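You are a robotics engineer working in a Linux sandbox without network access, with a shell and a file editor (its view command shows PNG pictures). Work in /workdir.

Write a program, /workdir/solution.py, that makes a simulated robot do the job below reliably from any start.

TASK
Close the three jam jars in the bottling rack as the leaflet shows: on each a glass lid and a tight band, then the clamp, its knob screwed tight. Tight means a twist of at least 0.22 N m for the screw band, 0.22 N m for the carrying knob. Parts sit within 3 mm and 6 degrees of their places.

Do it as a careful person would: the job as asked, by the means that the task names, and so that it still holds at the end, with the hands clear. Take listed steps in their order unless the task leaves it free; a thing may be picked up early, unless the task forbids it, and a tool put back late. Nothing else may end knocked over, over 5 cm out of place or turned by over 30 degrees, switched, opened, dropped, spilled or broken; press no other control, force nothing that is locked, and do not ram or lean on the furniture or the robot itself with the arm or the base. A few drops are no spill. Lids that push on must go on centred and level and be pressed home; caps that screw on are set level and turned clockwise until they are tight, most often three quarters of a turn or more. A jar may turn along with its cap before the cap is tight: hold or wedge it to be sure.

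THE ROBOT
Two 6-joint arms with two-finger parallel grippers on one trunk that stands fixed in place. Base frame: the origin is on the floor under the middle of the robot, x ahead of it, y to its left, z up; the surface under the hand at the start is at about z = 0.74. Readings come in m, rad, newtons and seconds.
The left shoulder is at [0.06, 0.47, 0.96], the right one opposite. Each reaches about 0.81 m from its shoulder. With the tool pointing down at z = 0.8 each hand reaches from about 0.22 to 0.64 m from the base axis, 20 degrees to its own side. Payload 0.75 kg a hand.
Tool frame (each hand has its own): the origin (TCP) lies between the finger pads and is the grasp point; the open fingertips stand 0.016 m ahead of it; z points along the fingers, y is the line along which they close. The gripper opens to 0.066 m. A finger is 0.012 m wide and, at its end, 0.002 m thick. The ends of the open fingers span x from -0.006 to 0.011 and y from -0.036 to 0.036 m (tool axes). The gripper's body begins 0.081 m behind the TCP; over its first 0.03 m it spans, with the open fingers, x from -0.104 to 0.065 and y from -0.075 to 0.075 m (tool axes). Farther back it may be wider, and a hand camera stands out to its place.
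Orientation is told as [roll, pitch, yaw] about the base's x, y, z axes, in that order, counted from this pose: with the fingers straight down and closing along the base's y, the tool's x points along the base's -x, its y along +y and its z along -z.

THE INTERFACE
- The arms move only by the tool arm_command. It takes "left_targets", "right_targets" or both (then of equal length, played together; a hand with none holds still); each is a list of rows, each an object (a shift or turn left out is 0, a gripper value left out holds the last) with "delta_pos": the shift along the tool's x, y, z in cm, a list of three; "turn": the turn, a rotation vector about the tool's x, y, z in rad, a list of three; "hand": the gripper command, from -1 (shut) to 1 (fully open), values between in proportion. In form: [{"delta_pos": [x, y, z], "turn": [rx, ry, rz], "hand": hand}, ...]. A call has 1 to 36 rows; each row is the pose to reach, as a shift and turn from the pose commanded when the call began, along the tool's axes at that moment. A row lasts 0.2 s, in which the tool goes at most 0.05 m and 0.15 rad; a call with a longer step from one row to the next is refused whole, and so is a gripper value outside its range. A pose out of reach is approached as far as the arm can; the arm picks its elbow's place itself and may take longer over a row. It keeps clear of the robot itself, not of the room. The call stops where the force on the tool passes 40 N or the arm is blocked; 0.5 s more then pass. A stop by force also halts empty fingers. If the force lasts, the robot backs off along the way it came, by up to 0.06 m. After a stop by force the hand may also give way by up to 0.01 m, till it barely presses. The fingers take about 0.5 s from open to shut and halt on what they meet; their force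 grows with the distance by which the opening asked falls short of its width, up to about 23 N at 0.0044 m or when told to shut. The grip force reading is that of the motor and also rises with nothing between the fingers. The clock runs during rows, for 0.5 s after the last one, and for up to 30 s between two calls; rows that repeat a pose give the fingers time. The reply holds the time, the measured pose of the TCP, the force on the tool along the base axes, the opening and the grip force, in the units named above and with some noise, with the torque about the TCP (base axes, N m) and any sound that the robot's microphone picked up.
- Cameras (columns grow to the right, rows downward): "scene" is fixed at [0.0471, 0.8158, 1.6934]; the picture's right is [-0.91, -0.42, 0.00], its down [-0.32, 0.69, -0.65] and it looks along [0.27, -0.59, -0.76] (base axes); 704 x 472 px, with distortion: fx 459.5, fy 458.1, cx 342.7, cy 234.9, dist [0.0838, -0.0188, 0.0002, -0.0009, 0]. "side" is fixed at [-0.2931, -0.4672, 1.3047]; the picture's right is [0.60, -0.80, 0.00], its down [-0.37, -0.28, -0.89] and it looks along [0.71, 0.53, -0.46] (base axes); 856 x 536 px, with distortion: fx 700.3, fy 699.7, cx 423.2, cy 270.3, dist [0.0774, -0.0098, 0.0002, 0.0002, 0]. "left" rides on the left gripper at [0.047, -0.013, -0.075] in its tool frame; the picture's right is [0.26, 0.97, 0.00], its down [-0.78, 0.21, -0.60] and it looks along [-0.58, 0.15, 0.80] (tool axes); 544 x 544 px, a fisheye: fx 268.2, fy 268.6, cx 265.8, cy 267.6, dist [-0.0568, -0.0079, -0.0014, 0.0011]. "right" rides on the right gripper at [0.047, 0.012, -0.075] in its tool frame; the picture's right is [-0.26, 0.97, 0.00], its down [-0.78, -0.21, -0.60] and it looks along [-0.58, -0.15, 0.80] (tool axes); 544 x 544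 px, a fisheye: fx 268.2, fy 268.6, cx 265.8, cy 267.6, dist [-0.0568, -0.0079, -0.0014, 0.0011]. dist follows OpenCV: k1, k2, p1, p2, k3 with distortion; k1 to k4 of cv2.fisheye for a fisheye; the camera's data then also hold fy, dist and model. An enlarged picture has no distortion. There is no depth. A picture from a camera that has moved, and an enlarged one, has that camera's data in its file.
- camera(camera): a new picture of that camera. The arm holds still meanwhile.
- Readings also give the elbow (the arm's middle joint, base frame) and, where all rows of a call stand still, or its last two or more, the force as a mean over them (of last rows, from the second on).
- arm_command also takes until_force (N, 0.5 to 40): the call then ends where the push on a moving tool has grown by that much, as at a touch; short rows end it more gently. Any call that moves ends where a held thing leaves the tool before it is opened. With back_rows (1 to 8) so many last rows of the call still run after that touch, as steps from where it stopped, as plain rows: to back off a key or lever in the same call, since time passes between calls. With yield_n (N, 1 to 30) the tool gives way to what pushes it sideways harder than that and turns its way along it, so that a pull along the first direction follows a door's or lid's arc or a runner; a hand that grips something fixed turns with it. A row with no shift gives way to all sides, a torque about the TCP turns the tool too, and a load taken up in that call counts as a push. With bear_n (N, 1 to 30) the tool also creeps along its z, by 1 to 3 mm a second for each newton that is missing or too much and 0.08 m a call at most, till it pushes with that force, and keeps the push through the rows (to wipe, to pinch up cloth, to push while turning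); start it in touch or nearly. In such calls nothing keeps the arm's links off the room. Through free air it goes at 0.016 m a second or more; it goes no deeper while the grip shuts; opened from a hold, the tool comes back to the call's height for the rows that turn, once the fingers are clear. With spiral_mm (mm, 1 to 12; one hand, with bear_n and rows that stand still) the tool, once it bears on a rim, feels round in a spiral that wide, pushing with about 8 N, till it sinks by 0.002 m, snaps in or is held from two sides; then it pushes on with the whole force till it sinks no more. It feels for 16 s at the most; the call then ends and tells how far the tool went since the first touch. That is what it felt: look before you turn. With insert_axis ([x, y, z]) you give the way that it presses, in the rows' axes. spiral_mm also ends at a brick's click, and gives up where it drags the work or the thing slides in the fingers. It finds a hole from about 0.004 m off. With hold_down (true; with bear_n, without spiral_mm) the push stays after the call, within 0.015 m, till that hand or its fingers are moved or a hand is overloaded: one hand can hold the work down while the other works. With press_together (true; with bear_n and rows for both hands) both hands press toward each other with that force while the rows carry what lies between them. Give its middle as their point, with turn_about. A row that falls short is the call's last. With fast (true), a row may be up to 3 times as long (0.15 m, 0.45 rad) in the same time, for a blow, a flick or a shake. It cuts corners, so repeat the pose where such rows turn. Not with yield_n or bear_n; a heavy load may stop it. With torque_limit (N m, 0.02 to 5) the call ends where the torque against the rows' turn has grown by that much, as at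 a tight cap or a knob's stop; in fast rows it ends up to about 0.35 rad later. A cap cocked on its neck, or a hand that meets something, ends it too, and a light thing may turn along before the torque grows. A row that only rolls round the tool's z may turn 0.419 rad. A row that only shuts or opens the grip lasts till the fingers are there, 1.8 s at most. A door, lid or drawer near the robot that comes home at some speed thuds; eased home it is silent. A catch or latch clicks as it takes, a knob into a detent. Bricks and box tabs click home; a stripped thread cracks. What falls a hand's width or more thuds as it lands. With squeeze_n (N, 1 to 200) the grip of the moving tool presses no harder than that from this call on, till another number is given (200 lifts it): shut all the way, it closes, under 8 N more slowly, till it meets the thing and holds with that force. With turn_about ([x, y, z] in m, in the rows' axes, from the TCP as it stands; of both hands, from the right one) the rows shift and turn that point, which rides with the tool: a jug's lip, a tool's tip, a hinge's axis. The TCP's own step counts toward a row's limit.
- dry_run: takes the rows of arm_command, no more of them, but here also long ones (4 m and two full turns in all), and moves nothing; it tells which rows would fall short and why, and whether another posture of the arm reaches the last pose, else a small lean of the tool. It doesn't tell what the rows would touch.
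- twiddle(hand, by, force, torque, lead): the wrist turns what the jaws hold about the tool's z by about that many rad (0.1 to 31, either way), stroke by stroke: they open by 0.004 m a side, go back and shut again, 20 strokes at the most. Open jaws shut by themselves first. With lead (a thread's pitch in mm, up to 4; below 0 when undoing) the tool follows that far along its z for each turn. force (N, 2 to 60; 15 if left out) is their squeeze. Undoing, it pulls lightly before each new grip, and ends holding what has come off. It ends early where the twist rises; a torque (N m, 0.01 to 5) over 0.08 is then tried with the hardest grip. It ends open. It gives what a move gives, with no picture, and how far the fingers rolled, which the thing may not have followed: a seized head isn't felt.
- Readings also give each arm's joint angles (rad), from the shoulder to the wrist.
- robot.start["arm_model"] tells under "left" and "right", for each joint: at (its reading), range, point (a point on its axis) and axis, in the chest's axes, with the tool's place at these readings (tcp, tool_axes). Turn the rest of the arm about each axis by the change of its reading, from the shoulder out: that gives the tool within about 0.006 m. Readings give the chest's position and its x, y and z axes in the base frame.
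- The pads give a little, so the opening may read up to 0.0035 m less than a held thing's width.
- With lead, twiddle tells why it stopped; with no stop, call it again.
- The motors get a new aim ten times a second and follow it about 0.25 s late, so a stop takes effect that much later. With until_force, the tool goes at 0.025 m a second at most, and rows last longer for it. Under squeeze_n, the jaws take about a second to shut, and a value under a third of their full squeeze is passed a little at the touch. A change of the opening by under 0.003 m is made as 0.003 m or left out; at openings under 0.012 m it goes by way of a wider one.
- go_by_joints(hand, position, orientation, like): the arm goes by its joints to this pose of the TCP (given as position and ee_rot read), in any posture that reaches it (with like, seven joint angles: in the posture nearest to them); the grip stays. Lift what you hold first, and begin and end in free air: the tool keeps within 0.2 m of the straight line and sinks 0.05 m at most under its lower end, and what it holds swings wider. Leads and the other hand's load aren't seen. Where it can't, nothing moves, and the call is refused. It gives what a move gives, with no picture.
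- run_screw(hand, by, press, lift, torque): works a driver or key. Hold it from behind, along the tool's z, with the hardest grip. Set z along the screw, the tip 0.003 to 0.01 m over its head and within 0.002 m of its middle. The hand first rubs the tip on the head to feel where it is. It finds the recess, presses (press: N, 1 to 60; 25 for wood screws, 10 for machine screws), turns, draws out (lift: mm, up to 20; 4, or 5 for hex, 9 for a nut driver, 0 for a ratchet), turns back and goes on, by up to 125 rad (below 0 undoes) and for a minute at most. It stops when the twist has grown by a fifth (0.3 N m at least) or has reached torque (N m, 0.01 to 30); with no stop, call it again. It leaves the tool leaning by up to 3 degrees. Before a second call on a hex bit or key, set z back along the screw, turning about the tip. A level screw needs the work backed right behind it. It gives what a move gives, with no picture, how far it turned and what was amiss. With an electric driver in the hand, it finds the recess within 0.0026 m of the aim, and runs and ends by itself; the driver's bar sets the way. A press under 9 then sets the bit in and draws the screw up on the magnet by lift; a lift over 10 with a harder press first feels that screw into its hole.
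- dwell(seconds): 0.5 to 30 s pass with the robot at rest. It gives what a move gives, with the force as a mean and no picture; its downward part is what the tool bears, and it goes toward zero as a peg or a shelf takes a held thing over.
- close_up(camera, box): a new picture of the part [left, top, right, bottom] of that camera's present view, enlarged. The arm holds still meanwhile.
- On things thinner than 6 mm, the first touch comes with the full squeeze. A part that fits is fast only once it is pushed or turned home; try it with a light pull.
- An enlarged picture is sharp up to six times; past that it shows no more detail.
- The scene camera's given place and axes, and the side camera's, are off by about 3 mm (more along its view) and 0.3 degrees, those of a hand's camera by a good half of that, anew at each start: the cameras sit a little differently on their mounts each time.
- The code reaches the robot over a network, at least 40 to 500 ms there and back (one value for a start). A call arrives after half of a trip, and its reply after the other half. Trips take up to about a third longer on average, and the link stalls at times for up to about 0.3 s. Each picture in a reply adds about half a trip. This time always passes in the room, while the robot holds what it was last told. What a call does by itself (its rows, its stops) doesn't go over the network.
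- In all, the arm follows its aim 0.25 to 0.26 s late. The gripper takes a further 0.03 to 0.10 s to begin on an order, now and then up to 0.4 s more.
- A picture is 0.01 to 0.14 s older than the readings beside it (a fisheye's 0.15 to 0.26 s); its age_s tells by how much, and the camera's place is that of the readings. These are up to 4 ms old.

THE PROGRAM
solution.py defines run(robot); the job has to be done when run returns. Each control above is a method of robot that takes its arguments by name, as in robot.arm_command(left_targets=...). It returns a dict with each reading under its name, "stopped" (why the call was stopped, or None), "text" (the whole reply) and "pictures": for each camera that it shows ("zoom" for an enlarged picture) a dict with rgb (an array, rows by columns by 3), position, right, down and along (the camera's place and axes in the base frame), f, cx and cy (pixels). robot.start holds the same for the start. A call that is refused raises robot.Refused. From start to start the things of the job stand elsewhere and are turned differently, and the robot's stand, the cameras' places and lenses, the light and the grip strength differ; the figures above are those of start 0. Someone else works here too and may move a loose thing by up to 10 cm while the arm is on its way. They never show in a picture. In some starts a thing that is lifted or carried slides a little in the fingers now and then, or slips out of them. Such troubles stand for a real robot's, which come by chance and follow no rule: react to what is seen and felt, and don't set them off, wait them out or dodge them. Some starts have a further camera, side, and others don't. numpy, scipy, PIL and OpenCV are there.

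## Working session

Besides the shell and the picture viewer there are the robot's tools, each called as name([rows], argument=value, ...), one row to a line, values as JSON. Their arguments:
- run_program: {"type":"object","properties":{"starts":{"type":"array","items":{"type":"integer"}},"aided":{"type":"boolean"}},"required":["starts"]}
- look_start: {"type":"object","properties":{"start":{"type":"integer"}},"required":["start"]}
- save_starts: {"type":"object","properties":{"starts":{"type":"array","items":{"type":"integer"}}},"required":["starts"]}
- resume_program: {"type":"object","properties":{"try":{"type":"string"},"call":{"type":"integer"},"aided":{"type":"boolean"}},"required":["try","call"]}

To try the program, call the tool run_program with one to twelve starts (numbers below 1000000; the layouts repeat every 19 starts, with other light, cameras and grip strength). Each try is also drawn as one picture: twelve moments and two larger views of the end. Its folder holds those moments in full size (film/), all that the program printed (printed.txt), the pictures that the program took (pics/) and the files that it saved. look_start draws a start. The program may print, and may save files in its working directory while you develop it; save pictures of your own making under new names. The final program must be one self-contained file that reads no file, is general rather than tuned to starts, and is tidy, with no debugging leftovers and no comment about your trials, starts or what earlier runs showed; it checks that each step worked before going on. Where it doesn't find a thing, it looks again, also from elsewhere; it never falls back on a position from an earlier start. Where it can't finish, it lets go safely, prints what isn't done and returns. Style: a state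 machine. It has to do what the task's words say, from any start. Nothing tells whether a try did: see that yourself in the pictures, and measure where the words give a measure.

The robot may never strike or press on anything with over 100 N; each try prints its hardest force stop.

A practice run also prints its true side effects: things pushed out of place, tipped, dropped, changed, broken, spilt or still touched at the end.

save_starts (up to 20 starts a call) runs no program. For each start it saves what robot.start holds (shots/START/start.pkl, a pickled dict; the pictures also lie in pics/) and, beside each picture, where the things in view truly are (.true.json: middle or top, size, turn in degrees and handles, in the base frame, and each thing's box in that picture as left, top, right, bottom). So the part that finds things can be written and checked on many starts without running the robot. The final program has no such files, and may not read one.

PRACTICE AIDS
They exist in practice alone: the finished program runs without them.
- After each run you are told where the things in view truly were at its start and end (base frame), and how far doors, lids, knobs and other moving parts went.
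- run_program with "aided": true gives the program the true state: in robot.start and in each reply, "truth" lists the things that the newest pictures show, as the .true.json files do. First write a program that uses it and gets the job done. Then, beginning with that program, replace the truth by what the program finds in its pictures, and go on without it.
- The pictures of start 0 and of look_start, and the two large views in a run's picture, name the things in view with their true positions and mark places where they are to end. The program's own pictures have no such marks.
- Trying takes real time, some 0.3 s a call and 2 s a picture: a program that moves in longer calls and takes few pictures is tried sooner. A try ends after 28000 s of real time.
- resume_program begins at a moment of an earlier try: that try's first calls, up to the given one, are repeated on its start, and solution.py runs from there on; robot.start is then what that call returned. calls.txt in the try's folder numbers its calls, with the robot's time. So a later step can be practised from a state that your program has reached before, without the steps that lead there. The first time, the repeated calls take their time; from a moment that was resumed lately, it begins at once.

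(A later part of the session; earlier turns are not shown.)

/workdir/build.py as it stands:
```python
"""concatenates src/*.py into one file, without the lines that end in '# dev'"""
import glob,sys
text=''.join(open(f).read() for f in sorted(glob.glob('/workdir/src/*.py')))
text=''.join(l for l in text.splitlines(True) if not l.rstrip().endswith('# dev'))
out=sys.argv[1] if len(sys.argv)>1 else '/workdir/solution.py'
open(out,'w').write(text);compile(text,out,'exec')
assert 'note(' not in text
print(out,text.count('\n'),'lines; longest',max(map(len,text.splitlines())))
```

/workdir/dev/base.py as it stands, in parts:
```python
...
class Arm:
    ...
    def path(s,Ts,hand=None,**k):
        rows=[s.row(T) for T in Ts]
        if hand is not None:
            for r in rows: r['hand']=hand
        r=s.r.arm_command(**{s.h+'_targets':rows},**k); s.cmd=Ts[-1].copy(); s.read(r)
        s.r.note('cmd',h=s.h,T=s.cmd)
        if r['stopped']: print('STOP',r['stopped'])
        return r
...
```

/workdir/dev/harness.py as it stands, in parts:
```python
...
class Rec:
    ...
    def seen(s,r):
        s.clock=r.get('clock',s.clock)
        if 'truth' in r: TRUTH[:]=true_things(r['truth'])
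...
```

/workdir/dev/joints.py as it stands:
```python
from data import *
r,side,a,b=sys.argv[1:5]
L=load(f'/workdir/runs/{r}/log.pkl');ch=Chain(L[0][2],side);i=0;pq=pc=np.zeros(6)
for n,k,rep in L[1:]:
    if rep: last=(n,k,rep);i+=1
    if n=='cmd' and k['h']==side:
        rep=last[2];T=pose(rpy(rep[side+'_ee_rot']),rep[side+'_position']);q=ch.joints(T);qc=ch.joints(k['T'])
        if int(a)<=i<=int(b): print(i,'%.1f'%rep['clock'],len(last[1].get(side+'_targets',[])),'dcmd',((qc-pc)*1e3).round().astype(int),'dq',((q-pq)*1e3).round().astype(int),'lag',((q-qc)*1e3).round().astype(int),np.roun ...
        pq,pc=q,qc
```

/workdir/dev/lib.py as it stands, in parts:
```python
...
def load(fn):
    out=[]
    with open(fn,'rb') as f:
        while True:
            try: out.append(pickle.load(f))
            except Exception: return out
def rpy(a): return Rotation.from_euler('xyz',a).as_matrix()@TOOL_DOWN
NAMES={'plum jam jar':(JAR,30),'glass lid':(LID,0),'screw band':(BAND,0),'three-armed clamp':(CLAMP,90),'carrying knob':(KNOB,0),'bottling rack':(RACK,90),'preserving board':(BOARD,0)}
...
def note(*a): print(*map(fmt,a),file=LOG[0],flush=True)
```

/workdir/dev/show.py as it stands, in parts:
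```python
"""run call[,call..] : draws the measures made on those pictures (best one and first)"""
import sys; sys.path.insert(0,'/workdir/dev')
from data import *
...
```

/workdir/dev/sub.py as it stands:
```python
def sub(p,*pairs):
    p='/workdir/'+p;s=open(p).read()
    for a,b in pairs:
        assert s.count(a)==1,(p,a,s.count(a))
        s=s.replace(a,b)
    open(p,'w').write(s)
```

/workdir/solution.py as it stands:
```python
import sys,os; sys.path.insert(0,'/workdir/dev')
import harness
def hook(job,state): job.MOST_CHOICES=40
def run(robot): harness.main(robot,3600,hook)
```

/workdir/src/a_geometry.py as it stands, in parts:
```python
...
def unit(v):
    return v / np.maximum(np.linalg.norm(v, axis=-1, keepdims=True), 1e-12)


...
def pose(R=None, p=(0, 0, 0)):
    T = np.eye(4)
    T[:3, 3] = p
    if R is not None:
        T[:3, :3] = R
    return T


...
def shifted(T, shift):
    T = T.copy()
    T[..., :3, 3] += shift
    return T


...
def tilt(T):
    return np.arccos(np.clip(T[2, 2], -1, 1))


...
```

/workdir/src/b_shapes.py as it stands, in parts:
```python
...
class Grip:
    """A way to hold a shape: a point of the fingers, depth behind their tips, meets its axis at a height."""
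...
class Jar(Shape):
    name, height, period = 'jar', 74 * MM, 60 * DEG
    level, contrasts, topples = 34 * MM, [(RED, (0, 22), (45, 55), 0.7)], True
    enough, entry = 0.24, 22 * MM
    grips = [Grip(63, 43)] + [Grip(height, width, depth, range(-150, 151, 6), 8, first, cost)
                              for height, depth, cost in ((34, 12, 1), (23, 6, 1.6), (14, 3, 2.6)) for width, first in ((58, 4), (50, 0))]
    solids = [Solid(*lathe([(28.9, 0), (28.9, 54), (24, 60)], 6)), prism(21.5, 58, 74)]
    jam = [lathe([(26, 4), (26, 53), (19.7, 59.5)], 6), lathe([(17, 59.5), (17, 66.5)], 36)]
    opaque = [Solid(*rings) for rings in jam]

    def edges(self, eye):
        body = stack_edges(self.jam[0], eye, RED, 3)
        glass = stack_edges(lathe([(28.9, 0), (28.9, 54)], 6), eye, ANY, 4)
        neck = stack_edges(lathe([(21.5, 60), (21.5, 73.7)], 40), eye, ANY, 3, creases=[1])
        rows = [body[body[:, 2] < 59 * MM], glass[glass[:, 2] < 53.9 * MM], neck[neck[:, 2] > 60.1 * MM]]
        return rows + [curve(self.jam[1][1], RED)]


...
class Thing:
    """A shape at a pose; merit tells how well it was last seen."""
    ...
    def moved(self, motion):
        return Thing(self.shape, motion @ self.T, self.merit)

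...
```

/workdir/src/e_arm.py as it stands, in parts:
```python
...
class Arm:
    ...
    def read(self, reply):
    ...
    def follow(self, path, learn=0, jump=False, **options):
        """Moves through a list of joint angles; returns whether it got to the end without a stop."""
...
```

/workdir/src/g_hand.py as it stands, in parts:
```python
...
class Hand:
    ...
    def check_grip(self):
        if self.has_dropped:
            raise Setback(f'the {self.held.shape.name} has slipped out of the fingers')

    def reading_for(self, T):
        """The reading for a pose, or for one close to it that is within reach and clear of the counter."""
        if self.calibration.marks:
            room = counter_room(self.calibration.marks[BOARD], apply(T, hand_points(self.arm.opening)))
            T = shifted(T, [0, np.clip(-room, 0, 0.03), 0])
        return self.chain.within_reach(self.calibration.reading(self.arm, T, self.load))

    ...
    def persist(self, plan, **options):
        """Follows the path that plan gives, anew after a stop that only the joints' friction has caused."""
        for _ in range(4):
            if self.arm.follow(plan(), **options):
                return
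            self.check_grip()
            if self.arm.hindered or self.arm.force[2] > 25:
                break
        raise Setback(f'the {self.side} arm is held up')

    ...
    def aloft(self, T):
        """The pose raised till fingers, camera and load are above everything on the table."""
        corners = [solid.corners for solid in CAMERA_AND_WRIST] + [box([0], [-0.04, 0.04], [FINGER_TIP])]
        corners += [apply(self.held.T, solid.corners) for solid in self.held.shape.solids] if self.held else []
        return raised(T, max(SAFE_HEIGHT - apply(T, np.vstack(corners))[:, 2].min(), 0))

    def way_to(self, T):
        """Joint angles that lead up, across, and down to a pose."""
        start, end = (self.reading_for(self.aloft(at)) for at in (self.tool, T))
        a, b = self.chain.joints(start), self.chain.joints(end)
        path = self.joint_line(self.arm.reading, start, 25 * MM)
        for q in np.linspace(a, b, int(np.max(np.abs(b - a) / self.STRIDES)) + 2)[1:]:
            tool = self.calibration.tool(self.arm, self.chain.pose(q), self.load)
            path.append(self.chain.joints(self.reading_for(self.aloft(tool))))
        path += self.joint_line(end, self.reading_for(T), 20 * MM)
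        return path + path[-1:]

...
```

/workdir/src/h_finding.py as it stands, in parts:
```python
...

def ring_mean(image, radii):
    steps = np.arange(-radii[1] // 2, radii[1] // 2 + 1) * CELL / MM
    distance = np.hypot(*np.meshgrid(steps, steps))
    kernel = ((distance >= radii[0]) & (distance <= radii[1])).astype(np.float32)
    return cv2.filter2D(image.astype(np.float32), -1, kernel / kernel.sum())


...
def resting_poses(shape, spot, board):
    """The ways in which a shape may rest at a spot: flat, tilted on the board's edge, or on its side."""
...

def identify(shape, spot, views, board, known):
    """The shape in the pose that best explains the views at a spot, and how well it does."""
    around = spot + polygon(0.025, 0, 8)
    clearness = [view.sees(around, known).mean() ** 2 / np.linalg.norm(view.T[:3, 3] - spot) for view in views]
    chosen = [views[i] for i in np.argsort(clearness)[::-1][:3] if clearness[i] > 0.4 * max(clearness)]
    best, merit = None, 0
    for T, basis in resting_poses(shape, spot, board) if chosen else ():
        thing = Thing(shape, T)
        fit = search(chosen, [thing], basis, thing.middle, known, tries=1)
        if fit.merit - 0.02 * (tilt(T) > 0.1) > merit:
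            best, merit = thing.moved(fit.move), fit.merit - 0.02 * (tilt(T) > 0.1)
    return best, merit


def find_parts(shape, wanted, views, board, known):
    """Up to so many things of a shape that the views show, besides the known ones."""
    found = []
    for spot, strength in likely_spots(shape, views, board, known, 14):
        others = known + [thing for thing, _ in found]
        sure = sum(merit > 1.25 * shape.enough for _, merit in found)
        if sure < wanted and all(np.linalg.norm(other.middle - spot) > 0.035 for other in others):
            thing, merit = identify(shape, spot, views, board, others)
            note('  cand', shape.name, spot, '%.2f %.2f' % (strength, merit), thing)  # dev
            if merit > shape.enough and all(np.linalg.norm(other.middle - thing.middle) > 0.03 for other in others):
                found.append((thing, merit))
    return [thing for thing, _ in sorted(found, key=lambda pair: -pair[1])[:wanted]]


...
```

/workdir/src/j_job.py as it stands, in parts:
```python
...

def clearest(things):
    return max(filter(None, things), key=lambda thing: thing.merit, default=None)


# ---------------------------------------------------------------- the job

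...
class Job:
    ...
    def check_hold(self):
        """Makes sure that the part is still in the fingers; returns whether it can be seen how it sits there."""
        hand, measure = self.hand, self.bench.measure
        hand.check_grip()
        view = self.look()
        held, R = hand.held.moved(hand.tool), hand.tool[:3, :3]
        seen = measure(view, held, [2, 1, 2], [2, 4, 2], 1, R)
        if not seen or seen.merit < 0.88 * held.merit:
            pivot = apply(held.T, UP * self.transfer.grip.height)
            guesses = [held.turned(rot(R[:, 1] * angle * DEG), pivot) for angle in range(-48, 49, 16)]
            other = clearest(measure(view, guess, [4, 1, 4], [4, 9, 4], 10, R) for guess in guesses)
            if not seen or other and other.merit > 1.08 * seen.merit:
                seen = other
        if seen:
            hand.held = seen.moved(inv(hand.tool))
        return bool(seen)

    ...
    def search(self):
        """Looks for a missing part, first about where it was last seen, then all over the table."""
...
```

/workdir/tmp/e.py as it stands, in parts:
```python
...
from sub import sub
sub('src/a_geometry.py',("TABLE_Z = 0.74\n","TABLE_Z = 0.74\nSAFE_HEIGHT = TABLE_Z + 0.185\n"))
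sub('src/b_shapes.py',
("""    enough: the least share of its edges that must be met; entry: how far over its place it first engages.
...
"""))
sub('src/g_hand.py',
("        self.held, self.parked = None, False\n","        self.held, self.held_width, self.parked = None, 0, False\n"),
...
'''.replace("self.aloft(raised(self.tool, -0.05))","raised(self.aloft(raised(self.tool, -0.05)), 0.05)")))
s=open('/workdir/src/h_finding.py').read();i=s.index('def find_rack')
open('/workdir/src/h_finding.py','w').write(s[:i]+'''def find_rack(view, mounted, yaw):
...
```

```bash
cd /workdir && python3 - <<'E'
import sys; sys.path.insert(0,'/workdir/dev')
from sub import sub
sub('dev/lib.py',("            except Exception: return out\n","            except Exception: break\n    return out\n"))
sub('src/h_finding.py',('''def identify(shape, spot, views, board, known):
    """The shape in the pose that best explains the views at a spot, and how well it does."""''','''def identify(shape, spot, views, board, known, breadth):
    """The shape in the pose that best explains the views, at a spot or, with more breadth, farther around it."""'''),
('''    best, merit = None, 0
    for T, basis in resting_poses(shape, spot, board) if chosen else ():
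        thing = Thing(shape, T)
        fit = search(chosen, [thing], basis, thing.middle, known, tries=1)
        if fit.merit - 0.02 * (tilt(T) > 0.1) > merit:
            best, merit = thing.moved(fit.move), fit.merit - 0.02 * (tilt(T) > 0.1)
    return best, merit
''','''    options = [Thing(shape, pose(p=spot))]
    for T, basis in resting_poses(shape, spot, board) if chosen else ():
        thing = Thing(shape, T)
        fit = search(chosen, [thing], basis * np.repeat([breadth, 1], 3), thing.middle, known, tries=breadth)
        options.append(Thing(shape, fit.move @ T, fit.merit - 0.02 * (tilt(T) > 0.1)))
    return clearest(options)
'''),
('''        others = known + [thing for thing, _ in found]
        sure = sum(merit > 1.25 * shape.enough for _, merit in found)
''','''        others = known + found
        sure = sum(thing.merit > 1.3 * shape.enough for thing in found)
'''),
('''            thing, merit = identify(shape, spot, views, board, others)
            note('  cand', shape.name, spot, '%.2f %.2f' % (strength, merit), thing)  # dev
            if merit > shape.enough and all(np.linalg.norm(other.middle - thing.middle) > 0.03 for other in others):
                found.append((thing, merit))
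    return [thing for thing, _ in sorted(found, key=lambda pair: -pair[1])[:wanted]]
''','''            thing = identify(shape, spot, views, board, others, 1)
            if strength > 0.4 and 0.5 < thing.merit / shape.enough < 1.3:
                thing = clearest([thing, identify(shape, spot, views, board, others, 2)])
            note('  cand', shape.name, spot, '%.2f %.2f' % (strength, thing.merit), thing)  # dev
            if thing.merit > shape.enough and all(np.linalg.norm(other.middle - thing.middle) > 0.03 for other in others):
                found.append(thing)
    return sorted(found, key=lambda thing: -thing.merit)[:wanted]
'''),
('''def ring_mean(''','''def clearest(things):
    return max(filter(None, things), key=lambda thing: thing.merit, default=None)


def ring_mean('''))
sub('src/j_job.py',('''

def clearest(things):
    return max(filter(None, things), key=lambda thing: thing.merit, default=None)
''',''),
('''            if not seen or other and other.merit > 1.08 * seen.merit:
''','''            if not seen or other and other.merit / seen.merit > 1.03 + 0.5 * np.linalg.norm(gap(seen.T, other.T)[3:]):
'''))
sub('src/b_shapes.py',("    grips = [Grip(63, 43)] + [Grip(height, width, depth, range(-150, 151, 6), 8, first, cost)\n                              for height, depth, cost in ((34, 12, 1), (23, 6, 1.6), (14, 3, 2.6)) for width, first in ((58, 4), (50, 0))]",
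"""    grips = [Grip(63, 43, leans=range(-18, 55, 6))]
    grips += [Grip(height, width, depth, range(-150, 151, 6), 8, first, cost)
              for height, depth, cost in ((34, 12, 1), (23, 6, 1.6), (14, 3, 2.6)) for width, first in ((58, 4), (50, 0))]"""))
sub('src/g_hand.py',('''        for _ in range(4):
            if self.arm.follow(plan(), **options):
                return
            self.check_grip()
            if self.arm.hindered or self.arm.force[2] > 25:
                break
''','''        patience = 15
        while patience > 0:
            before = self.arm.q
            if self.arm.follow(plan(), **options):
                return
            self.check_grip()
            patience -= 1 if np.abs(self.arm.q - before).max() > 0.02 else 5
            if self.arm.hindered or self.arm.force[2] > 25:
                break
'''))
E
python3 dev/survey.py 014 017; python3 dev/joints.py 017_start21 left 146 169
```

```text
014_start306 40s 
014_start304 44s 
014_start310 37s 
014_start309 87s 
014_start311 42s 
014_start313 41s 
014_start314 43s 
014_start318 44s 
014_start317 68s 
014_start319 45s 
014_start321 43s 
017_start21 45s 
014_start322 65s 
017_start26 46s 
017_start32 50s clamp e6 t0/0 m0.39
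017_start43 50s 
146 320.4 0 dcmd [-1  0 -3  1  6  3] dq [-3  0  1  5  0 -2] lag [ 2 11  8 -2 -3 -3] [-19.  11.   4.]
147 321.9 1 dcmd [0 0 0 0 0 0] dq [ 0 -1  0 -1  3  6] lag [ 2 10  8 -3  0  4] [-31.  16.   3.]
148 323.2 5 dcmd [  0   5   7 -11  10   8] dq [-2 -5 -1 -8 10  5] lag [0 0 0 0 0 0] [-1.  0.  1.]
149 324.0 0 dcmd [  0 -36  -4   0  -6   0] dq [ 0 -1 -1 -2  1 -1] lag [ 0 34  4 -2  7 -1] [-14.   8.  -3.]
150 325.2 4 dcmd [  0  26   7 -11  19   4] dq [ 0 -8  3 -9 12  5] lag [0 0 0 0 0 0] [-7.  4.  2.]
151 326.1 0 dcmd [  0 -36  -4   0  -6   0] dq [ 1  0 -2 -1  0  1] lag [ 0 36  2 -1  6  1] [14. -7. -2.]
152 327.5 4 dcmd [  3 -40 -49   0  48  29] dq [  0  -9 -68  -6  59  32] lag [ -3  66 -17  -8  16   4] [ 30. -17.  -6.]
154 330.1 30 dcmd [ -2  73  38 -17   0  25] dq [  1   7  55 -10 -16  21] lag [0 0 0 0 0 0] [-8.  4. -2.]
155 331.2 0 dcmd [  0 -36  -4   0  -6   0] dq [  0   0  17   1 -15  -9] lag [ 0 36 21  1 -8 -9] [ 27. -13.  -0.]
156 332.5 30 dcmd [ 0  1 57 -7  3  4] dq [  0 -35  36  -7  11  13] lag [0 0 0 0 0 0] [-34.  18.  -1.]
157 333.6 0 dcmd [  0 -36  -4   0  -6   0] dq [ 0  1 -4 -5  4  0] lag [ 0 36  0 -5 10  0] [ 6. -2. -2.]
158 334.8 29 dcmd [ 0 26 17 -6  8 10] dq [  0 -10  17  -1  -2  10] lag [0 0 0 0 0 0] [-34.  18.  -1.]
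159 335.9 0 dcmd [  0 -36  -4   0  -6   0] dq [ 0  2 -3 -2  1  0] lag [ 0 38  1 -2  7  0] [10. -5. -2.]
160 337.2 29 dcmd [-1 14 29 -2 14  8] dq [  0 -23  28   0   7   8] lag [0 0 0 0 0 0] [-34.  18.  -2.]
161 338.2 0 dcmd [  0 -36  -4   0  -6   0] dq [ 0  3 -7 -1  4  0] lag [ 0 39 -3 -1 10  0] [11. -6. -2.]
162 339.5 23 dcmd [ -1   4  10 -11  24  11] dq [  0 -35  13 -10  14  11] lag [0 0 0 0 0 0] [ 7. -4.  3.]
163 340.5 0 dcmd [  0 -36  -4   0  -6   0] dq [  0   4  10   2 -10  -1] lag [ 0 39 14  2 -4 -1] [ 24. -13.  -2.]
164 341.9 23 dcmd [  0  21  19 -13  25  19] dq [  0 -18   4 -15  29  21] lag [0 0 0 0 0 0] [-28.  14.  -1.]
165 342.9 0 dcmd [  0 -36  -4   0  -6   0] dq [ 0 -1 -1  0 -3  0] lag [ 0 34  3  0  3  0] [-0.  1. -2.]
166 344.2 21 dcmd [ 0 10 23 -6 17  9] dq [  0 -25  19  -5  14   9] lag [0 0 0 0 0 0] [-13.   7.   1.]
167 345.2 0 dcmd [  0 -36  -4   0  -6   0] dq [ 0 -1  1 -4  0  2] lag [ 0 35  6 -5  7  2] [ 3. -2. -2.]
168 350.3 22 dcmd [ -547  -597   795   709   357 -1257] dq [ -546  -579   787   702   346 -1257] lag [  1  52  -3 -11  -4   1] [ 11. -19.  -2.]
```

```bash
cd /workdir && python3 - <<'E'
import sys; sys.path.insert(0,'/workdir/dev')
from sub import sub
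sub('src/g_hand.py',("max() > 0.02 else 5","max() > 0.012 else 5"),
("        start, end = (self.reading_for(self.aloft(at)) for at in (self.tool, T))","        start, end = (self.chain.drawn_in(self.reading_for(self.aloft(at))) for at in (self.tool, T))"))
open('src/d_kinematics.py','a').write('''
    def drawn_in(self, T):
        """The pose, shifted toward the shoulder till the elbow is well bent."""
        wrist = self.wrist(T)
        return shifted(T, unit(wrist) * min(0.97 * (self.upper + self.fore) - np.linalg.norm(wrist), 0))
''')
s=open('src/a_geometry.py').read()
if not s.startswith('"""'):
    open('src/a_geometry.py','w').write('''"""Closes three jam jars in a bottling rack: jars, glass lids, screw bands, clamp and knob, in the leaflet's order.

Things are found by fitting models of their edges to the pictures. Each hand picture that shows the rack or the board
also corrects where that hand is believed to be. The job itself is the state machine Job at the end of this file.
"""
'''+s)
E
python3 build.py; awk 'length>125' solution.py | wc -l
```

```text
/workdir/solution.py 1821 lines; longest 135
2
```

run_program(starts=[380,381,383,384,386,388,389,390,391,392,394,395])

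```text
start 380: the program ran to its end; ended at 1620 s after 840 calls; force stops 10, the hardest at 40 N; side effects: none; picture: runs/018_start380/film.png
truly, at the start (base frame, m): plum jam jar middle [0.352, 0.191, 0.782], turned 23.0 degrees; glass lid middle [0.693, 0.294, 0.755], turned 69.0 degrees; plum jam jar middle [0.644, 0.095, 0.789], turned 172.0 degrees; glass lid middle [0.537, 0.152, 0.759], turned 76.0 degrees; plum jam jar middle [0.503, 0.268, 0.789], turned 141.0 degrees; glass lid middle [0.377, 0.277, 0.755], turned -9.0 degrees; three-armed clamp middle [0.66, -0.244, 0.76], turned 87.0 degrees; screw band middle [0.438, -0.224, 0.762], turned 98.0 degrees; screw band middle [0.346, -0.278, 0.75], turned 73.0 degrees; screw band middle [0.526, -0.169, 0.762], turned 136.0 degrees; carrying knob middle [0.357, -0.171, 0.757], turned -166.0 degrees; bottling rack middle [0.495, 0.0, 0.814], turned -90.0 degrees; preserving board middle [0.535, 0.0, 0.746], turned -90.0 degrees
truly, at the end (base frame, m): plum jam jar middle [0.557, -0.001, 0.799], turned 147.0 degrees; glass lid middle [0.464, -0.054, 0.837], turned 54.0 degrees; plum jam jar middle [0.464, -0.054, 0.799], turned -153.0 degrees; glass lid middle [0.557, -0.001, 0.837], turned 146.0 degrees; plum jam jar middle [0.464, 0.053, 0.799], turned 87.0 degrees; glass lid middle [0.464, 0.054, 0.837], turned 179.0 degrees; three-armed clamp middle [0.487, -0.013, 0.856], turned 150.0 degrees; screw band middle [0.464, 0.053, 0.836], turned -148.0 degrees; screw band middle [0.464, -0.054, 0.836], turned -52.0 degrees; screw band middle [0.557, -0.001, 0.836], turned -118.0 degrees; carrying knob middle [0.495, 0.0, 0.881], turned -136.0 degrees
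truly, parts that move: linen top drawer slides from 0 (shut) to 230 (open) mm: 0 at the start, 0 to 0 on the way, 0 at the end
the jars are closed and clamped

start 381: the program ran to its end; ended at 1491 s after 849 calls; force stops 2, the hardest at 40 N; side effects: none; picture: runs/018_start381/film.png
truly, at the start (base frame, m): plum jam jar middle [0.459, 0.258, 0.789], turned -129.0 degrees; glass lid middle [0.359, 0.154, 0.747], turned 55.0 degrees; plum jam jar middle [0.62, 0.165, 0.789], turned -90.0 degrees; glass lid middle [0.635, 0.327, 0.75], turned -147.0 degrees; plum jam jar middle [0.549, 0.252, 0.789], turned 135.0 degrees; glass lid middle [0.355, 0.296, 0.747], turned -129.0 degrees; three-armed clamp middle [0.618, -0.2, 0.76], turned -90.0 degrees; screw band middle [0.449, -0.151, 0.762], turned 9.0 degrees; screw band middle [0.333, -0.17, 0.75], turned -161.0 degrees; screw band middle [0.458, -0.319, 0.759], turned 16.0 degrees; carrying knob middle [0.371, -0.262, 0.757], turned 141.0 degrees; bottling rack middle [0.495, 0.0, 0.814], turned -90.0 degrees; preserving board middle [0.535, 0.0, 0.746], turned -90.0 degrees
truly, at the end (base frame, m): plum jam jar middle [0.466, 0.054, 0.799], turned -92.0 degrees; glass lid middle [0.558, 0.0, 0.837], turned -53.0 degrees; plum jam jar middle [0.465, -0.054, 0.799], turned -32.0 degrees; glass lid middle [0.465, -0.054, 0.837], turned -76.0 degrees; plum jam jar middle [0.558, 0.0, 0.799], turned 87.0 degrees; glass lid middle [0.466, 0.054, 0.837], turned -176.0 degrees; three-armed clamp middle [0.512, 0.0, 0.856], turned -89.0 degrees; screw band middle [0.466, 0.054, 0.836], turned 94.0 degrees; screw band middle [0.465, -0.054, 0.836], turned 87.0 degrees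; screw band middle [0.558, 0.0, 0.836], turned -65.0 degrees; carrying knob middle [0.496, 0.0, 0.881], turned -178.0 degrees
truly, parts that move: linen top drawer slides from 0 (shut) to 230 (open) mm: 0 at the start, 0 to 0 on the way, 0 at the end
approach: the jar is not where it was
lower: the jar does not go down on its seat
lower: the jar does not go down on its seat
twist: the fingers do not sit on the band
the jars are closed and clamped

start 383: the program ran to its end; ended at 1375 s after 689 calls; force stops 2, the hardest at 40 N; side effects: none; picture: runs/018_start383/film.png
truly, at the start (base frame, m): plum jam jar middle [0.713, 0.373, 0.782], turned 108.0 degrees; glass lid middle [0.622, 0.294, 0.759], turned -21.0 degrees; plum jam jar middle [0.681, 0.221, 0.789], turned 108.0 degrees; glass lid middle [0.338, 0.373, 0.747], turned -22.0 degrees; plum jam jar middle [0.626, 0.405, 0.789], turned -173.0 degrees; glass lid middle [0.427, 0.406, 0.759], turned 164.0 degrees; three-armed clamp middle [0.618, -0.1, 0.76], turned -90.0 degrees; screw band middle [0.347, -0.078, 0.75], turned 98.0 degrees; screw band middle [0.383, -0.201, 0.757], turned 170.0 degrees; screw band middle [0.515, -0.165, 0.762], turned -90.0 degrees; carrying knob middle [0.48, -0.036, 0.769], turned 5.0 degrees; bottling rack middle [0.495, 0.1, 0.814], turned -90.0 degrees; preserving board middle [0.535, 0.1, 0.746], turned -90.0 degrees
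truly, at the end (base frame, m): plum jam jar middle [0.465, 0.153, 0.799], turned 27.0 degrees; glass lid middle [0.558, 0.099, 0.837], turned -49.0 degrees; plum jam jar middle [0.465, 0.046, 0.799], turned 147.0 degrees; glass lid middle [0.465, 0.153, 0.837], turned 26.0 degrees; plum jam jar middle [0.558, 0.099, 0.799], turned 147.0 degrees; glass lid middle [0.465, 0.046, 0.837], turned 176.0 degrees; three-armed clamp middle [0.488, 0.112, 0.856], turned 31.0 degrees; screw band middle [0.558, 0.099, 0.836], turned -102.0 degrees; screw band middle [0.465, 0.153, 0.836], turned -126.0 degrees; screw band middle [0.465, 0.046, 0.836], turned 144.0 degrees; carrying knob middle [0.496, 0.099, 0.881], turned 94.0 degrees
truly, parts that move: linen top drawer slides from 0 (shut) to 230 (open) mm: 0 at the start, 0 to 0 on the way, 0 at the end
the jars are closed and clamped

start 384: the program ran to its end; ended at 1224 s after 718 calls; force stops 0; side effects: none; picture: runs/018_start384/film.png
truly, at the start (base frame, m): plum jam jar middle [0.505, 0.179, 0.789], turned 21.0 degrees; glass lid middle [0.348, 0.179, 0.747], turned -9.0 degrees; plum jam jar middle [0.524, 0.265, 0.789], turned 176.0 degrees; glass lid middle [0.423, 0.15, 0.759], turned 96.0 degrees; plum jam jar middle [0.653, 0.174, 0.789], turned -1.0 degrees; glass lid middle [0.363, 0.246, 0.747], turned 128.0 degrees; three-armed clamp middle [0.587, -0.275, 0.76], turned -10.0 degrees; screw band middle [0.335, -0.133, 0.75], turned 142.0 degrees; screw band middle [0.445, -0.28, 0.762], turned 30.0 degrees; screw band middle [0.349, -0.25, 0.75], turned 1.0 degrees; carrying knob middle [0.355, 0.111, 0.757], turned 104.0 degrees; bottling rack middle [0.495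, 0.0, 0.814], turned -90.0 degrees; preserving board middle [0.535, 0.0, 0.746], turned -90.0 degrees
truly, at the end (base frame, m): plum jam jar middle [0.464, -0.054, 0.799], turned 87.0 degrees; glass lid middle [0.465, -0.053, 0.837], turned -23.0 degrees; plum jam jar middle [0.465, 0.054, 0.799], turned 147.0 degrees; glass lid middle [0.557, -0.001, 0.837], turned -178.0 degrees; plum jam jar middle [0.557, -0.001, 0.799], turned 28.0 degrees; glass lid middle [0.465, 0.054, 0.837], turned 89.0 degrees; three-armed clamp middle [0.487, -0.014, 0.856], turned 149.0 degrees; screw band middle [0.464, -0.054, 0.836], turned 8.0 degrees; screw band middle [0.557, -0.001, 0.836], turned 136.0 degrees; screw band middle [0.465, 0.054, 0.836], turned -169.0 degrees; carrying knob middle [0.496, 0.0, 0.881], turned 43.0 degrees
truly, parts that move: linen top drawer slides from 0 (shut) to 230 (open) mm: 0 at the start, 0 to 0 on the way, 0 at the end
the jars are closed and clamped

start 386: the program ran to its end; ended at 1352 s after 748 calls; force stops 0; side effects: none; picture: runs/018_start386/film.png
truly, at the start (base frame, m): plum jam jar middle [0.591, 0.234, 0.789], turned 1.0 degrees; glass lid middle [0.343, 0.339, 0.747], turned 153.0 degrees; plum jam jar middle [0.744, 0.209, 0.765], turned 94.0 degrees; glass lid middle [0.442, 0.368, 0.754], turned -104.0 degrees; plum jam jar middle [0.6, 0.337, 0.789], turned -48.0 degrees; glass lid middle [0.515, 0.268, 0.759], turned 39.0 degrees; three-armed clamp middle [0.618, -0.15, 0.76], turned -90.0 degrees; screw band middle [0.33, -0.18, 0.75], turned 156.0 degrees; screw band middle [0.503, -0.219, 0.762], turned 57.0 degrees; screw band middle [0.331, -0.097, 0.75], turned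 159.0 degrees; carrying knob middle [0.404, 0.211, 0.769], turned -49.0 degrees; bottling rack middle [0.495, 0.05, 0.814], turned -90.0 degrees; preserving board middle [0.535, 0.05, 0.746], turned -90.0 degrees
truly, at the end (base frame, m): plum jam jar middle [0.558, 0.049, 0.799], turned -33.0 degrees; glass lid middle [0.464, 0.103, 0.837], turned 80.0 degrees; plum jam jar middle [0.464, -0.004, 0.799], turned -153.0 degrees; glass lid middle [0.465, -0.005, 0.837], turned 164.0 degrees; plum jam jar middle [0.464, 0.103, 0.799], turned -31.0 degrees; glass lid middle [0.558, 0.049, 0.837], turned 96.0 degrees; three-armed clamp middle [0.488, 0.063, 0.856], turned 31.0 degrees; screw band middle [0.464, 0.103, 0.836], turned -60.0 degrees; screw band middle [0.464, -0.004, 0.836], turned -66.0 degrees; screw band middle [0.558, 0.049, 0.836], turned 24.0 degrees; carrying knob middle [0.496, 0.049, 0.881], turned -137.0 degrees
truly, parts that move: linen top drawer slides from 0 (shut) to 230 (open) mm: 0 at the start, 0 to 0 on the way, 0 at the end; linen second drawer slides from 0 (shut) to 230 (open) mm: 0 at the start, 0 to 0 on the way, 0 at the end
grasp: the fingers have missed the jar
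grasp: the clamp has slipped out of the fingers
the jars are closed and clamped

start 388: the program ran to its end; ended at 1753 s after 841 calls; force stops 15, the hardest at 40 N; side effects: none; picture: runs/018_start388/film.png
truly, at the start (base frame, m): plum jam jar middle [0.342, 0.145, 0.777], turned 160.0 degrees; glass lid middle [0.446, 0.253, 0.759], turned -134.0 degrees; plum jam jar middle [0.665, 0.141, 0.789], turned 164.0 degrees; glass lid middle [0.35, 0.309, 0.747], turned -109.0 degrees; plum jam jar middle [0.633, 0.296, 0.789], turned -153.0 degrees; glass lid middle [0.452, 0.138, 0.759], turned -16.0 degrees; three-armed clamp middle [0.646, -0.211, 0.76], turned 10.0 degrees; screw band middle [0.433, -0.307, 0.762], turned 54.0 degrees; screw band middle [0.331, -0.112, 0.75], turned -111.0 degrees; screw band middle [0.405, -0.22, 0.762], turned 113.0 degrees; carrying knob middle [0.477, -0.163, 0.769], turned -47.0 degrees; bottling rack middle [0.495, 0.0, 0.814], turned -90.0 degrees; preserving board middle [0.535, 0.0, 0.746], turned -90.0 degrees
truly, at the end (base frame, m): plum jam jar middle [0.464, -0.054, 0.799], turned 87.0 degrees; glass lid middle [0.463, -0.054, 0.837], turned -66.0 degrees; plum jam jar middle [0.464, 0.053, 0.799], turned 148.0 degrees; glass lid middle [0.465, 0.053, 0.837], turned -164.0 degrees; plum jam jar middle [0.557, -0.001, 0.799], turned -93.0 degrees; glass lid middle [0.557, -0.001, 0.837], turned 58.0 degrees; three-armed clamp middle [0.488, 0.011, 0.856], turned 30.0 degrees; screw band middle [0.464, 0.053, 0.836], turned -15.0 degrees; screw band middle [0.464, -0.054, 0.836], turned 115.0 degrees; screw band middle [0.557, -0.001, 0.836], turned -51.0 degrees;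 carrying knob middle [0.495, -0.001, 0.881], turned -87.0 degrees
truly, parts that move: linen top drawer slides from 0 (shut) to 230 (open) mm: 0 at the start, 0 to 0 on the way, 0 at the end
lower: the jar does not go down on its seat
the jars are closed and clamped

start 389: the program ran to its end; ended at 1518 s after 767 calls; force stops 0; side effects: none; picture: runs/018_start389/film.png
truly, at the start (base frame, m): plum jam jar middle [0.478, 0.331, 0.789], turned 173.0 degrees; glass lid middle [0.457, 0.421, 0.754], turned 110.0 degrees; plum jam jar middle [0.745, 0.225, 0.765], turned 160.0 degrees; glass lid middle [0.582, 0.359, 0.759], turned 3.0 degrees; plum jam jar middle [0.664, 0.364, 0.789], turned 134.0 degrees; glass lid middle [0.4, 0.336, 0.759], turned -1.0 degrees; three-armed clamp middle [0.618, -0.1, 0.76], turned -90.0 degrees; screw band middle [0.432, -0.081, 0.762], turned 32.0 degrees; screw band middle [0.413, -0.194, 0.762], turned -68.0 degrees; screw band middle [0.515, -0.165, 0.762], turned -90.0 degrees; carrying knob middle [0.345, -0.134, 0.757], turned -177.0 degrees; bottling rack middle [0.495, 0.1, 0.814], turned -90.0 degrees; preserving board middle [0.535, 0.1, 0.746], turned -90.0 degrees
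truly, at the end (base frame, m): plum jam jar middle [0.465, 0.153, 0.799], turned 149.0 degrees; glass lid middle [0.466, 0.046, 0.837], turned -69.0 degrees; plum jam jar middle [0.465, 0.046, 0.799], turned 89.0 degrees; glass lid middle [0.558, 0.099, 0.837], turned -76.0 degrees; plum jam jar middle [0.558, 0.099, 0.799], turned 148.0 degrees; glass lid middle [0.466, 0.153, 0.837], turned 26.0 degrees; three-armed clamp middle [0.488, 0.111, 0.856], turned 30.0 degrees; screw band middle [0.558, 0.099, 0.836], turned -125.0 degrees; screw band middle [0.465, 0.046, 0.836], turned 55.0 degrees; screw band middle [0.465, 0.153, 0.836], turned 41.0 degrees; carrying knob middle [0.496, 0.099, 0.881], turned -132.0 degrees
truly, parts that move: linen top drawer slides from 0 (shut) to 230 (open) mm: 0 at the start, 0 to 0 on the way, 0 at the end
the jars are closed and clamped

start 390: the program ran to its end; ended at 1555 s after 779 calls; force stops 0; side effects: none; picture: runs/018_start390/film.png
truly, at the start (base frame, m): plum jam jar middle [0.537, 0.249, 0.789], turned 126.0 degrees; glass lid middle [0.646, 0.092, 0.759], turned -88.0 degrees; plum jam jar middle [0.552, 0.091, 0.789], turned 96.0 degrees; glass lid middle [0.539, 0.162, 0.759], turned -87.0 degrees; plum jam jar middle [0.333, 0.146, 0.777], turned 66.0 degrees; glass lid middle [0.626, 0.205, 0.759], turned -77.0 degrees; three-armed clamp middle [0.618, -0.25, 0.76], turned -90.0 degrees; screw band middle [0.429, -0.247, 0.762], turned -95.0 degrees; screw band middle [0.33, -0.246, 0.75], turned -144.0 degrees; screw band middle [0.353, -0.328, 0.75], turned -101.0 degrees; carrying knob middle [0.512, -0.29, 0.769], turned 149.0 degrees; bottling rack middle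 [0.495, -0.05, 0.814], turned -90.0 degrees; preserving board middle [0.535, -0.05, 0.746], turned -90.0 degrees
truly, at the end (base frame, m): plum jam jar middle [0.465, 0.004, 0.799], turned 148.0 degrees; glass lid middle [0.466, 0.005, 0.837], turned -149.0 degrees; plum jam jar middle [0.465, -0.103, 0.799], turned 87.0 degrees; glass lid middle [0.558, -0.05, 0.837], turned -42.0 degrees; plum jam jar middle [0.558, -0.05, 0.799], turned 27.0 degrees; glass lid middle [0.465, -0.103, 0.837], turned 3.0 degrees; three-armed clamp middle [0.512, -0.05, 0.856], turned -90.0 degrees; screw band middle [0.558, -0.05, 0.836], turned 124.0 degrees; screw band middle [0.465, -0.103, 0.836], turned 97.0 degrees; screw band middle [0.465, 0.004, 0.836], turned -29.0 degrees; carrying knob middle [0.496, -0.05, 0.881], turned 177.0 degrees
truly, parts that move: linen top drawer slides from 0 (shut) to 230 (open) mm: 0 at the start, 0 to 0 on the way, 0 at the end
the jars are closed and clamped

start 391: the program ran to its end; ended at 1385 s after 776 calls; force stops 6, the hardest at 40 N; side effects: none; picture: runs/018_start391/film.png
truly, at the start (base frame, m): plum jam jar middle [0.52, 0.21, 0.789], turned -90.0 degrees; glass lid middle [0.399, -0.098, 0.759], turned 54.0 degrees; plum jam jar middle [0.649, 0.21, 0.789], turned 165.0 degrees; glass lid middle [0.368, 0.302, 0.75], turned 167.0 degrees; plum jam jar middle [0.636, 0.351, 0.789], turned -168.0 degrees; glass lid middle [0.437, 0.318, 0.759], turned 55.0 degrees; three-armed clamp middle [0.639, -0.189, 0.76], turned 108.0 degrees; screw band middle [0.332, -0.214, 0.75], turned 16.0 degrees; screw band middle [0.439, -0.251, 0.762], turned -165.0 degrees; screw band middle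 [0.515, -0.162, 0.762], turned 1.0 degrees; carrying knob middle [0.406, -0.17, 0.769], turned 98.0 degrees; bottling rack middle [0.495, 0.05, 0.814], turned -90.0 degrees; preserving board middle [0.535, 0.05, 0.746], turned -90.0 degrees
truly, at the end (base frame, m): plum jam jar middle [0.465, -0.004, 0.799], turned -93.0 degrees; glass lid middle [0.465, -0.003, 0.837], turned 4.0 degrees; plum jam jar middle [0.465, 0.103, 0.799], turned 87.0 degrees; glass lid middle [0.465, 0.103, 0.837], turned 155.0 degrees; plum jam jar middle [0.558, 0.049, 0.799], turned 147.0 degrees; glass lid middle [0.558, 0.049, 0.837], turned 113.0 degrees; three-armed clamp middle [0.488, 0.036, 0.856], turned 150.0 degrees; screw band middle [0.465, 0.103, 0.836], turned -150.0 degrees; screw band middle [0.558, 0.049, 0.836], turned 97.0 degrees; screw band middle [0.465, -0.004, 0.836], turned -133.0 degrees; carrying knob middle [0.496, 0.05, 0.881], turned 134.0 degrees
truly, parts that move: linen top drawer slides from 0 (shut) to 230 (open) mm: 0 at the start, 0 to 0 on the way, 0 at the end; linen second drawer slides from 0 (shut) to 230 (open) mm: 0 at the start, 0 to 0 on the way, 0 at the end
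inspect: the clamp sits badly
the jars are closed and clamped

start 392: the program ran to its end; ended at 1516 s after 825 calls; force stops 8, the hardest at 40 N; side effects: none; picture: runs/018_start392/film.png
truly, at the start (base frame, m): plum jam jar middle [0.68, 0.299, 0.789], turned 101.0 degrees; glass lid middle [0.615, 0.203, 0.759], turned 14.0 degrees; plum jam jar middle [0.644, -0.139, 0.789], turned -161.0 degrees; glass lid middle [0.368, 0.277, 0.75], turned 101.0 degrees; plum jam jar middle [0.585, 0.277, 0.789], turned -10.0 degrees; glass lid middle [0.517, 0.192, 0.759], turned -156.0 degrees; three-armed clamp middle [0.627, -0.263, 0.76], turned 5.0 degrees; screw band middle [0.47, -0.309, 0.762], turned 109.0 degrees; screw band middle [0.356, -0.163, 0.75], turned -54.0 degrees; screw band middle [0.392, -0.322, 0.757], turned 93.0 degrees; carrying knob middle [0.51, -0.23, 0.769], turned -39.0 degrees; bottling rack middle [0.495, 0.0, 0.814], turned -90.0 degrees; preserving board middle [0.535, 0.0, 0.746], turned -90.0 degrees
truly, at the end (base frame, m): plum jam jar middle [0.557, 0.0, 0.799], turned 87.0 degrees; glass lid middle [0.557, 0.001, 0.837], turned 68.0 degrees; plum jam jar middle [0.464, -0.053, 0.799], turned -93.0 degrees; glass lid middle [0.465, 0.054, 0.837], turned -165.0 degrees; plum jam jar middle [0.464, 0.054, 0.799], turned -33.0 degrees; glass lid middle [0.464, -0.054, 0.837], turned 171.0 degrees; three-armed clamp middle [0.489, -0.012, 0.856], turned 150.0 degrees; screw band middle [0.464, -0.053, 0.836], turned -78.0 degrees; screw band middle [0.557, 0.0, 0.836], turned 127.0 degrees; screw band middle [0.464, 0.054, 0.836], turned 9.0 degrees; carrying knob middle [0.495, 0.0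, 0.881], turned 0.0 degrees
approach: it found no way there; nothing moved
lower: the clamp does not go down on its seat
the jars are closed and clamped

start 394: the program ran to its end; ended at 1732 s after 960 calls; force stops 37, the hardest at 40 N; side effects: none; picture: runs/018_start394/film.png
truly, at the start (base frame, m): plum jam jar middle [0.339, 0.302, 0.777], turned -90.0 degrees; glass lid middle [0.36, 0.399, 0.747], turned -12.0 degrees; plum jam jar middle [0.71, 0.221, 0.783], turned 91.0 degrees; glass lid middle [0.456, 0.419, 0.754], turned 178.0 degrees; plum jam jar middle [0.649, 0.359, 0.789], turned -120.0 degrees; glass lid middle [0.518, 0.315, 0.759], turned 126.0 degrees; three-armed clamp middle [0.645, -0.106, 0.76], turned -170.0 degrees; screw band middle [0.356, -0.089, 0.75], turned -142.0 degrees; screw band middle [0.43, -0.15, 0.762], turned -90.0 degrees; screw band middle [0.35, -0.192, 0.75], turned -131.0 degrees; carrying knob middle [0.5, -0.126, 0.769], turned 149.0 degrees; bottling rack middle [0.495, 0.1, 0.814], turned -90.0 degrees; preserving board middle [0.535, 0.1, 0.746], turned -90.0 degrees; gingerbread wall middle [0.535, 0.345, 0.564], turned -90.0 degrees; gingerbread gable middle [0.59, 0.345, 0.587], turned -90.0 degrees
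truly, at the end (base frame, m): plum jam jar middle [0.463, 0.154, 0.799], turned -34.0 degrees; glass lid middle [0.463, 0.155, 0.837], turned -102.0 degrees; plum jam jar middle [0.46, 0.047, 0.799], turned -34.0 degrees; glass lid middle [0.46, 0.048, 0.837], turned -37.0 degrees; plum jam jar middle [0.555, 0.098, 0.799], turned -154.0 degrees; glass lid middle [0.554, 0.099, 0.837], turned 159.0 degrees; three-armed clamp middle [0.485, 0.113, 0.856], turned 29.0 degrees; screw band middle [0.555, 0.098, 0.836], turned 16.0 degrees; screw band middle [0.463, 0.154, 0.836], turned 39.0 degrees; screw band middle [0.46, 0.047, 0.836], turned 100.0 degrees; carrying knob middle [0.493, 0.1, 0.881], turned -101.0 degrees
truly, parts that move: linen top drawer slides from 0 (shut) to 230 (open) mm: 0 at the start, 0 to 0 on the way, 0 at the end
approach: the jar is not where it was
lower: the jar does not go down on its seat
lower: the jar does not go down on its seat
lower: the jar does not go down on its seat
twist: the left arm is held up
lower: the knob does not go down on its seat
the jars are closed and clamped

start 395: the program ran to its end; ended at 1587 s after 829 calls; force stops 4, the hardest at 40 N; side effects: none; picture: runs/018_start395/film.png
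truly, at the start (base frame, m): plum jam jar middle [0.35, 0.244, 0.782], turned 86.0 degrees; glass lid middle [0.599, 0.242, 0.759], turned 139.0 degrees; plum jam jar middle [0.524, 0.168, 0.789], turned 7.0 degrees; glass lid middle [0.352, 0.177, 0.747], turned 127.0 degrees; plum jam jar middle [0.753, 0.316, 0.765], turned 66.0 degrees; glass lid middle [0.657, 0.094, 0.759], turned -73.0 degrees; three-armed clamp middle [0.648, -0.183, 0.76], turned 92.0 degrees; screw band middle [0.341, -0.144, 0.75], turned -123.0 degrees; screw band middle [0.37, -0.321, 0.756], turned -161.0 degrees; screw band middle [0.509, -0.239, 0.762], turned -89.0 degrees; carrying knob middle [0.39, -0.241, 0.769], turned 138.0 degrees; bottling rack middle [0.495, 0.0, 0.814], turned -90.0 degrees; preserving board middle [0.535, 0.0, 0.746], turned -90.0 degrees
truly, at the end (base frame, m): plum jam jar middle [0.464, -0.053, 0.799], turned 148.0 degrees; glass lid middle [0.558, -0.001, 0.837], turned 101.0 degrees; plum jam jar middle [0.558, -0.001, 0.799], turned -33.0 degrees; glass lid middle [0.464, -0.054, 0.837], turned 109.0 degrees; plum jam jar middle [0.465, 0.053, 0.799], turned 87.0 degrees; glass lid middle [0.465, 0.053, 0.837], turned -136.0 degrees; three-armed clamp middle [0.488, -0.013, 0.856], turned 149.0 degrees; screw band middle [0.464, -0.053, 0.836], turned 116.0 degrees; screw band middle [0.465, 0.053, 0.836], turned 142.0 degrees; screw band middle [0.558, -0.001, 0.836], turned 119.0 degrees; carrying knob middle [0.496, 0.0, 0.881], turned 175.0 degrees
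approach: the jar is not where it was
the jars are closed and clamped
```

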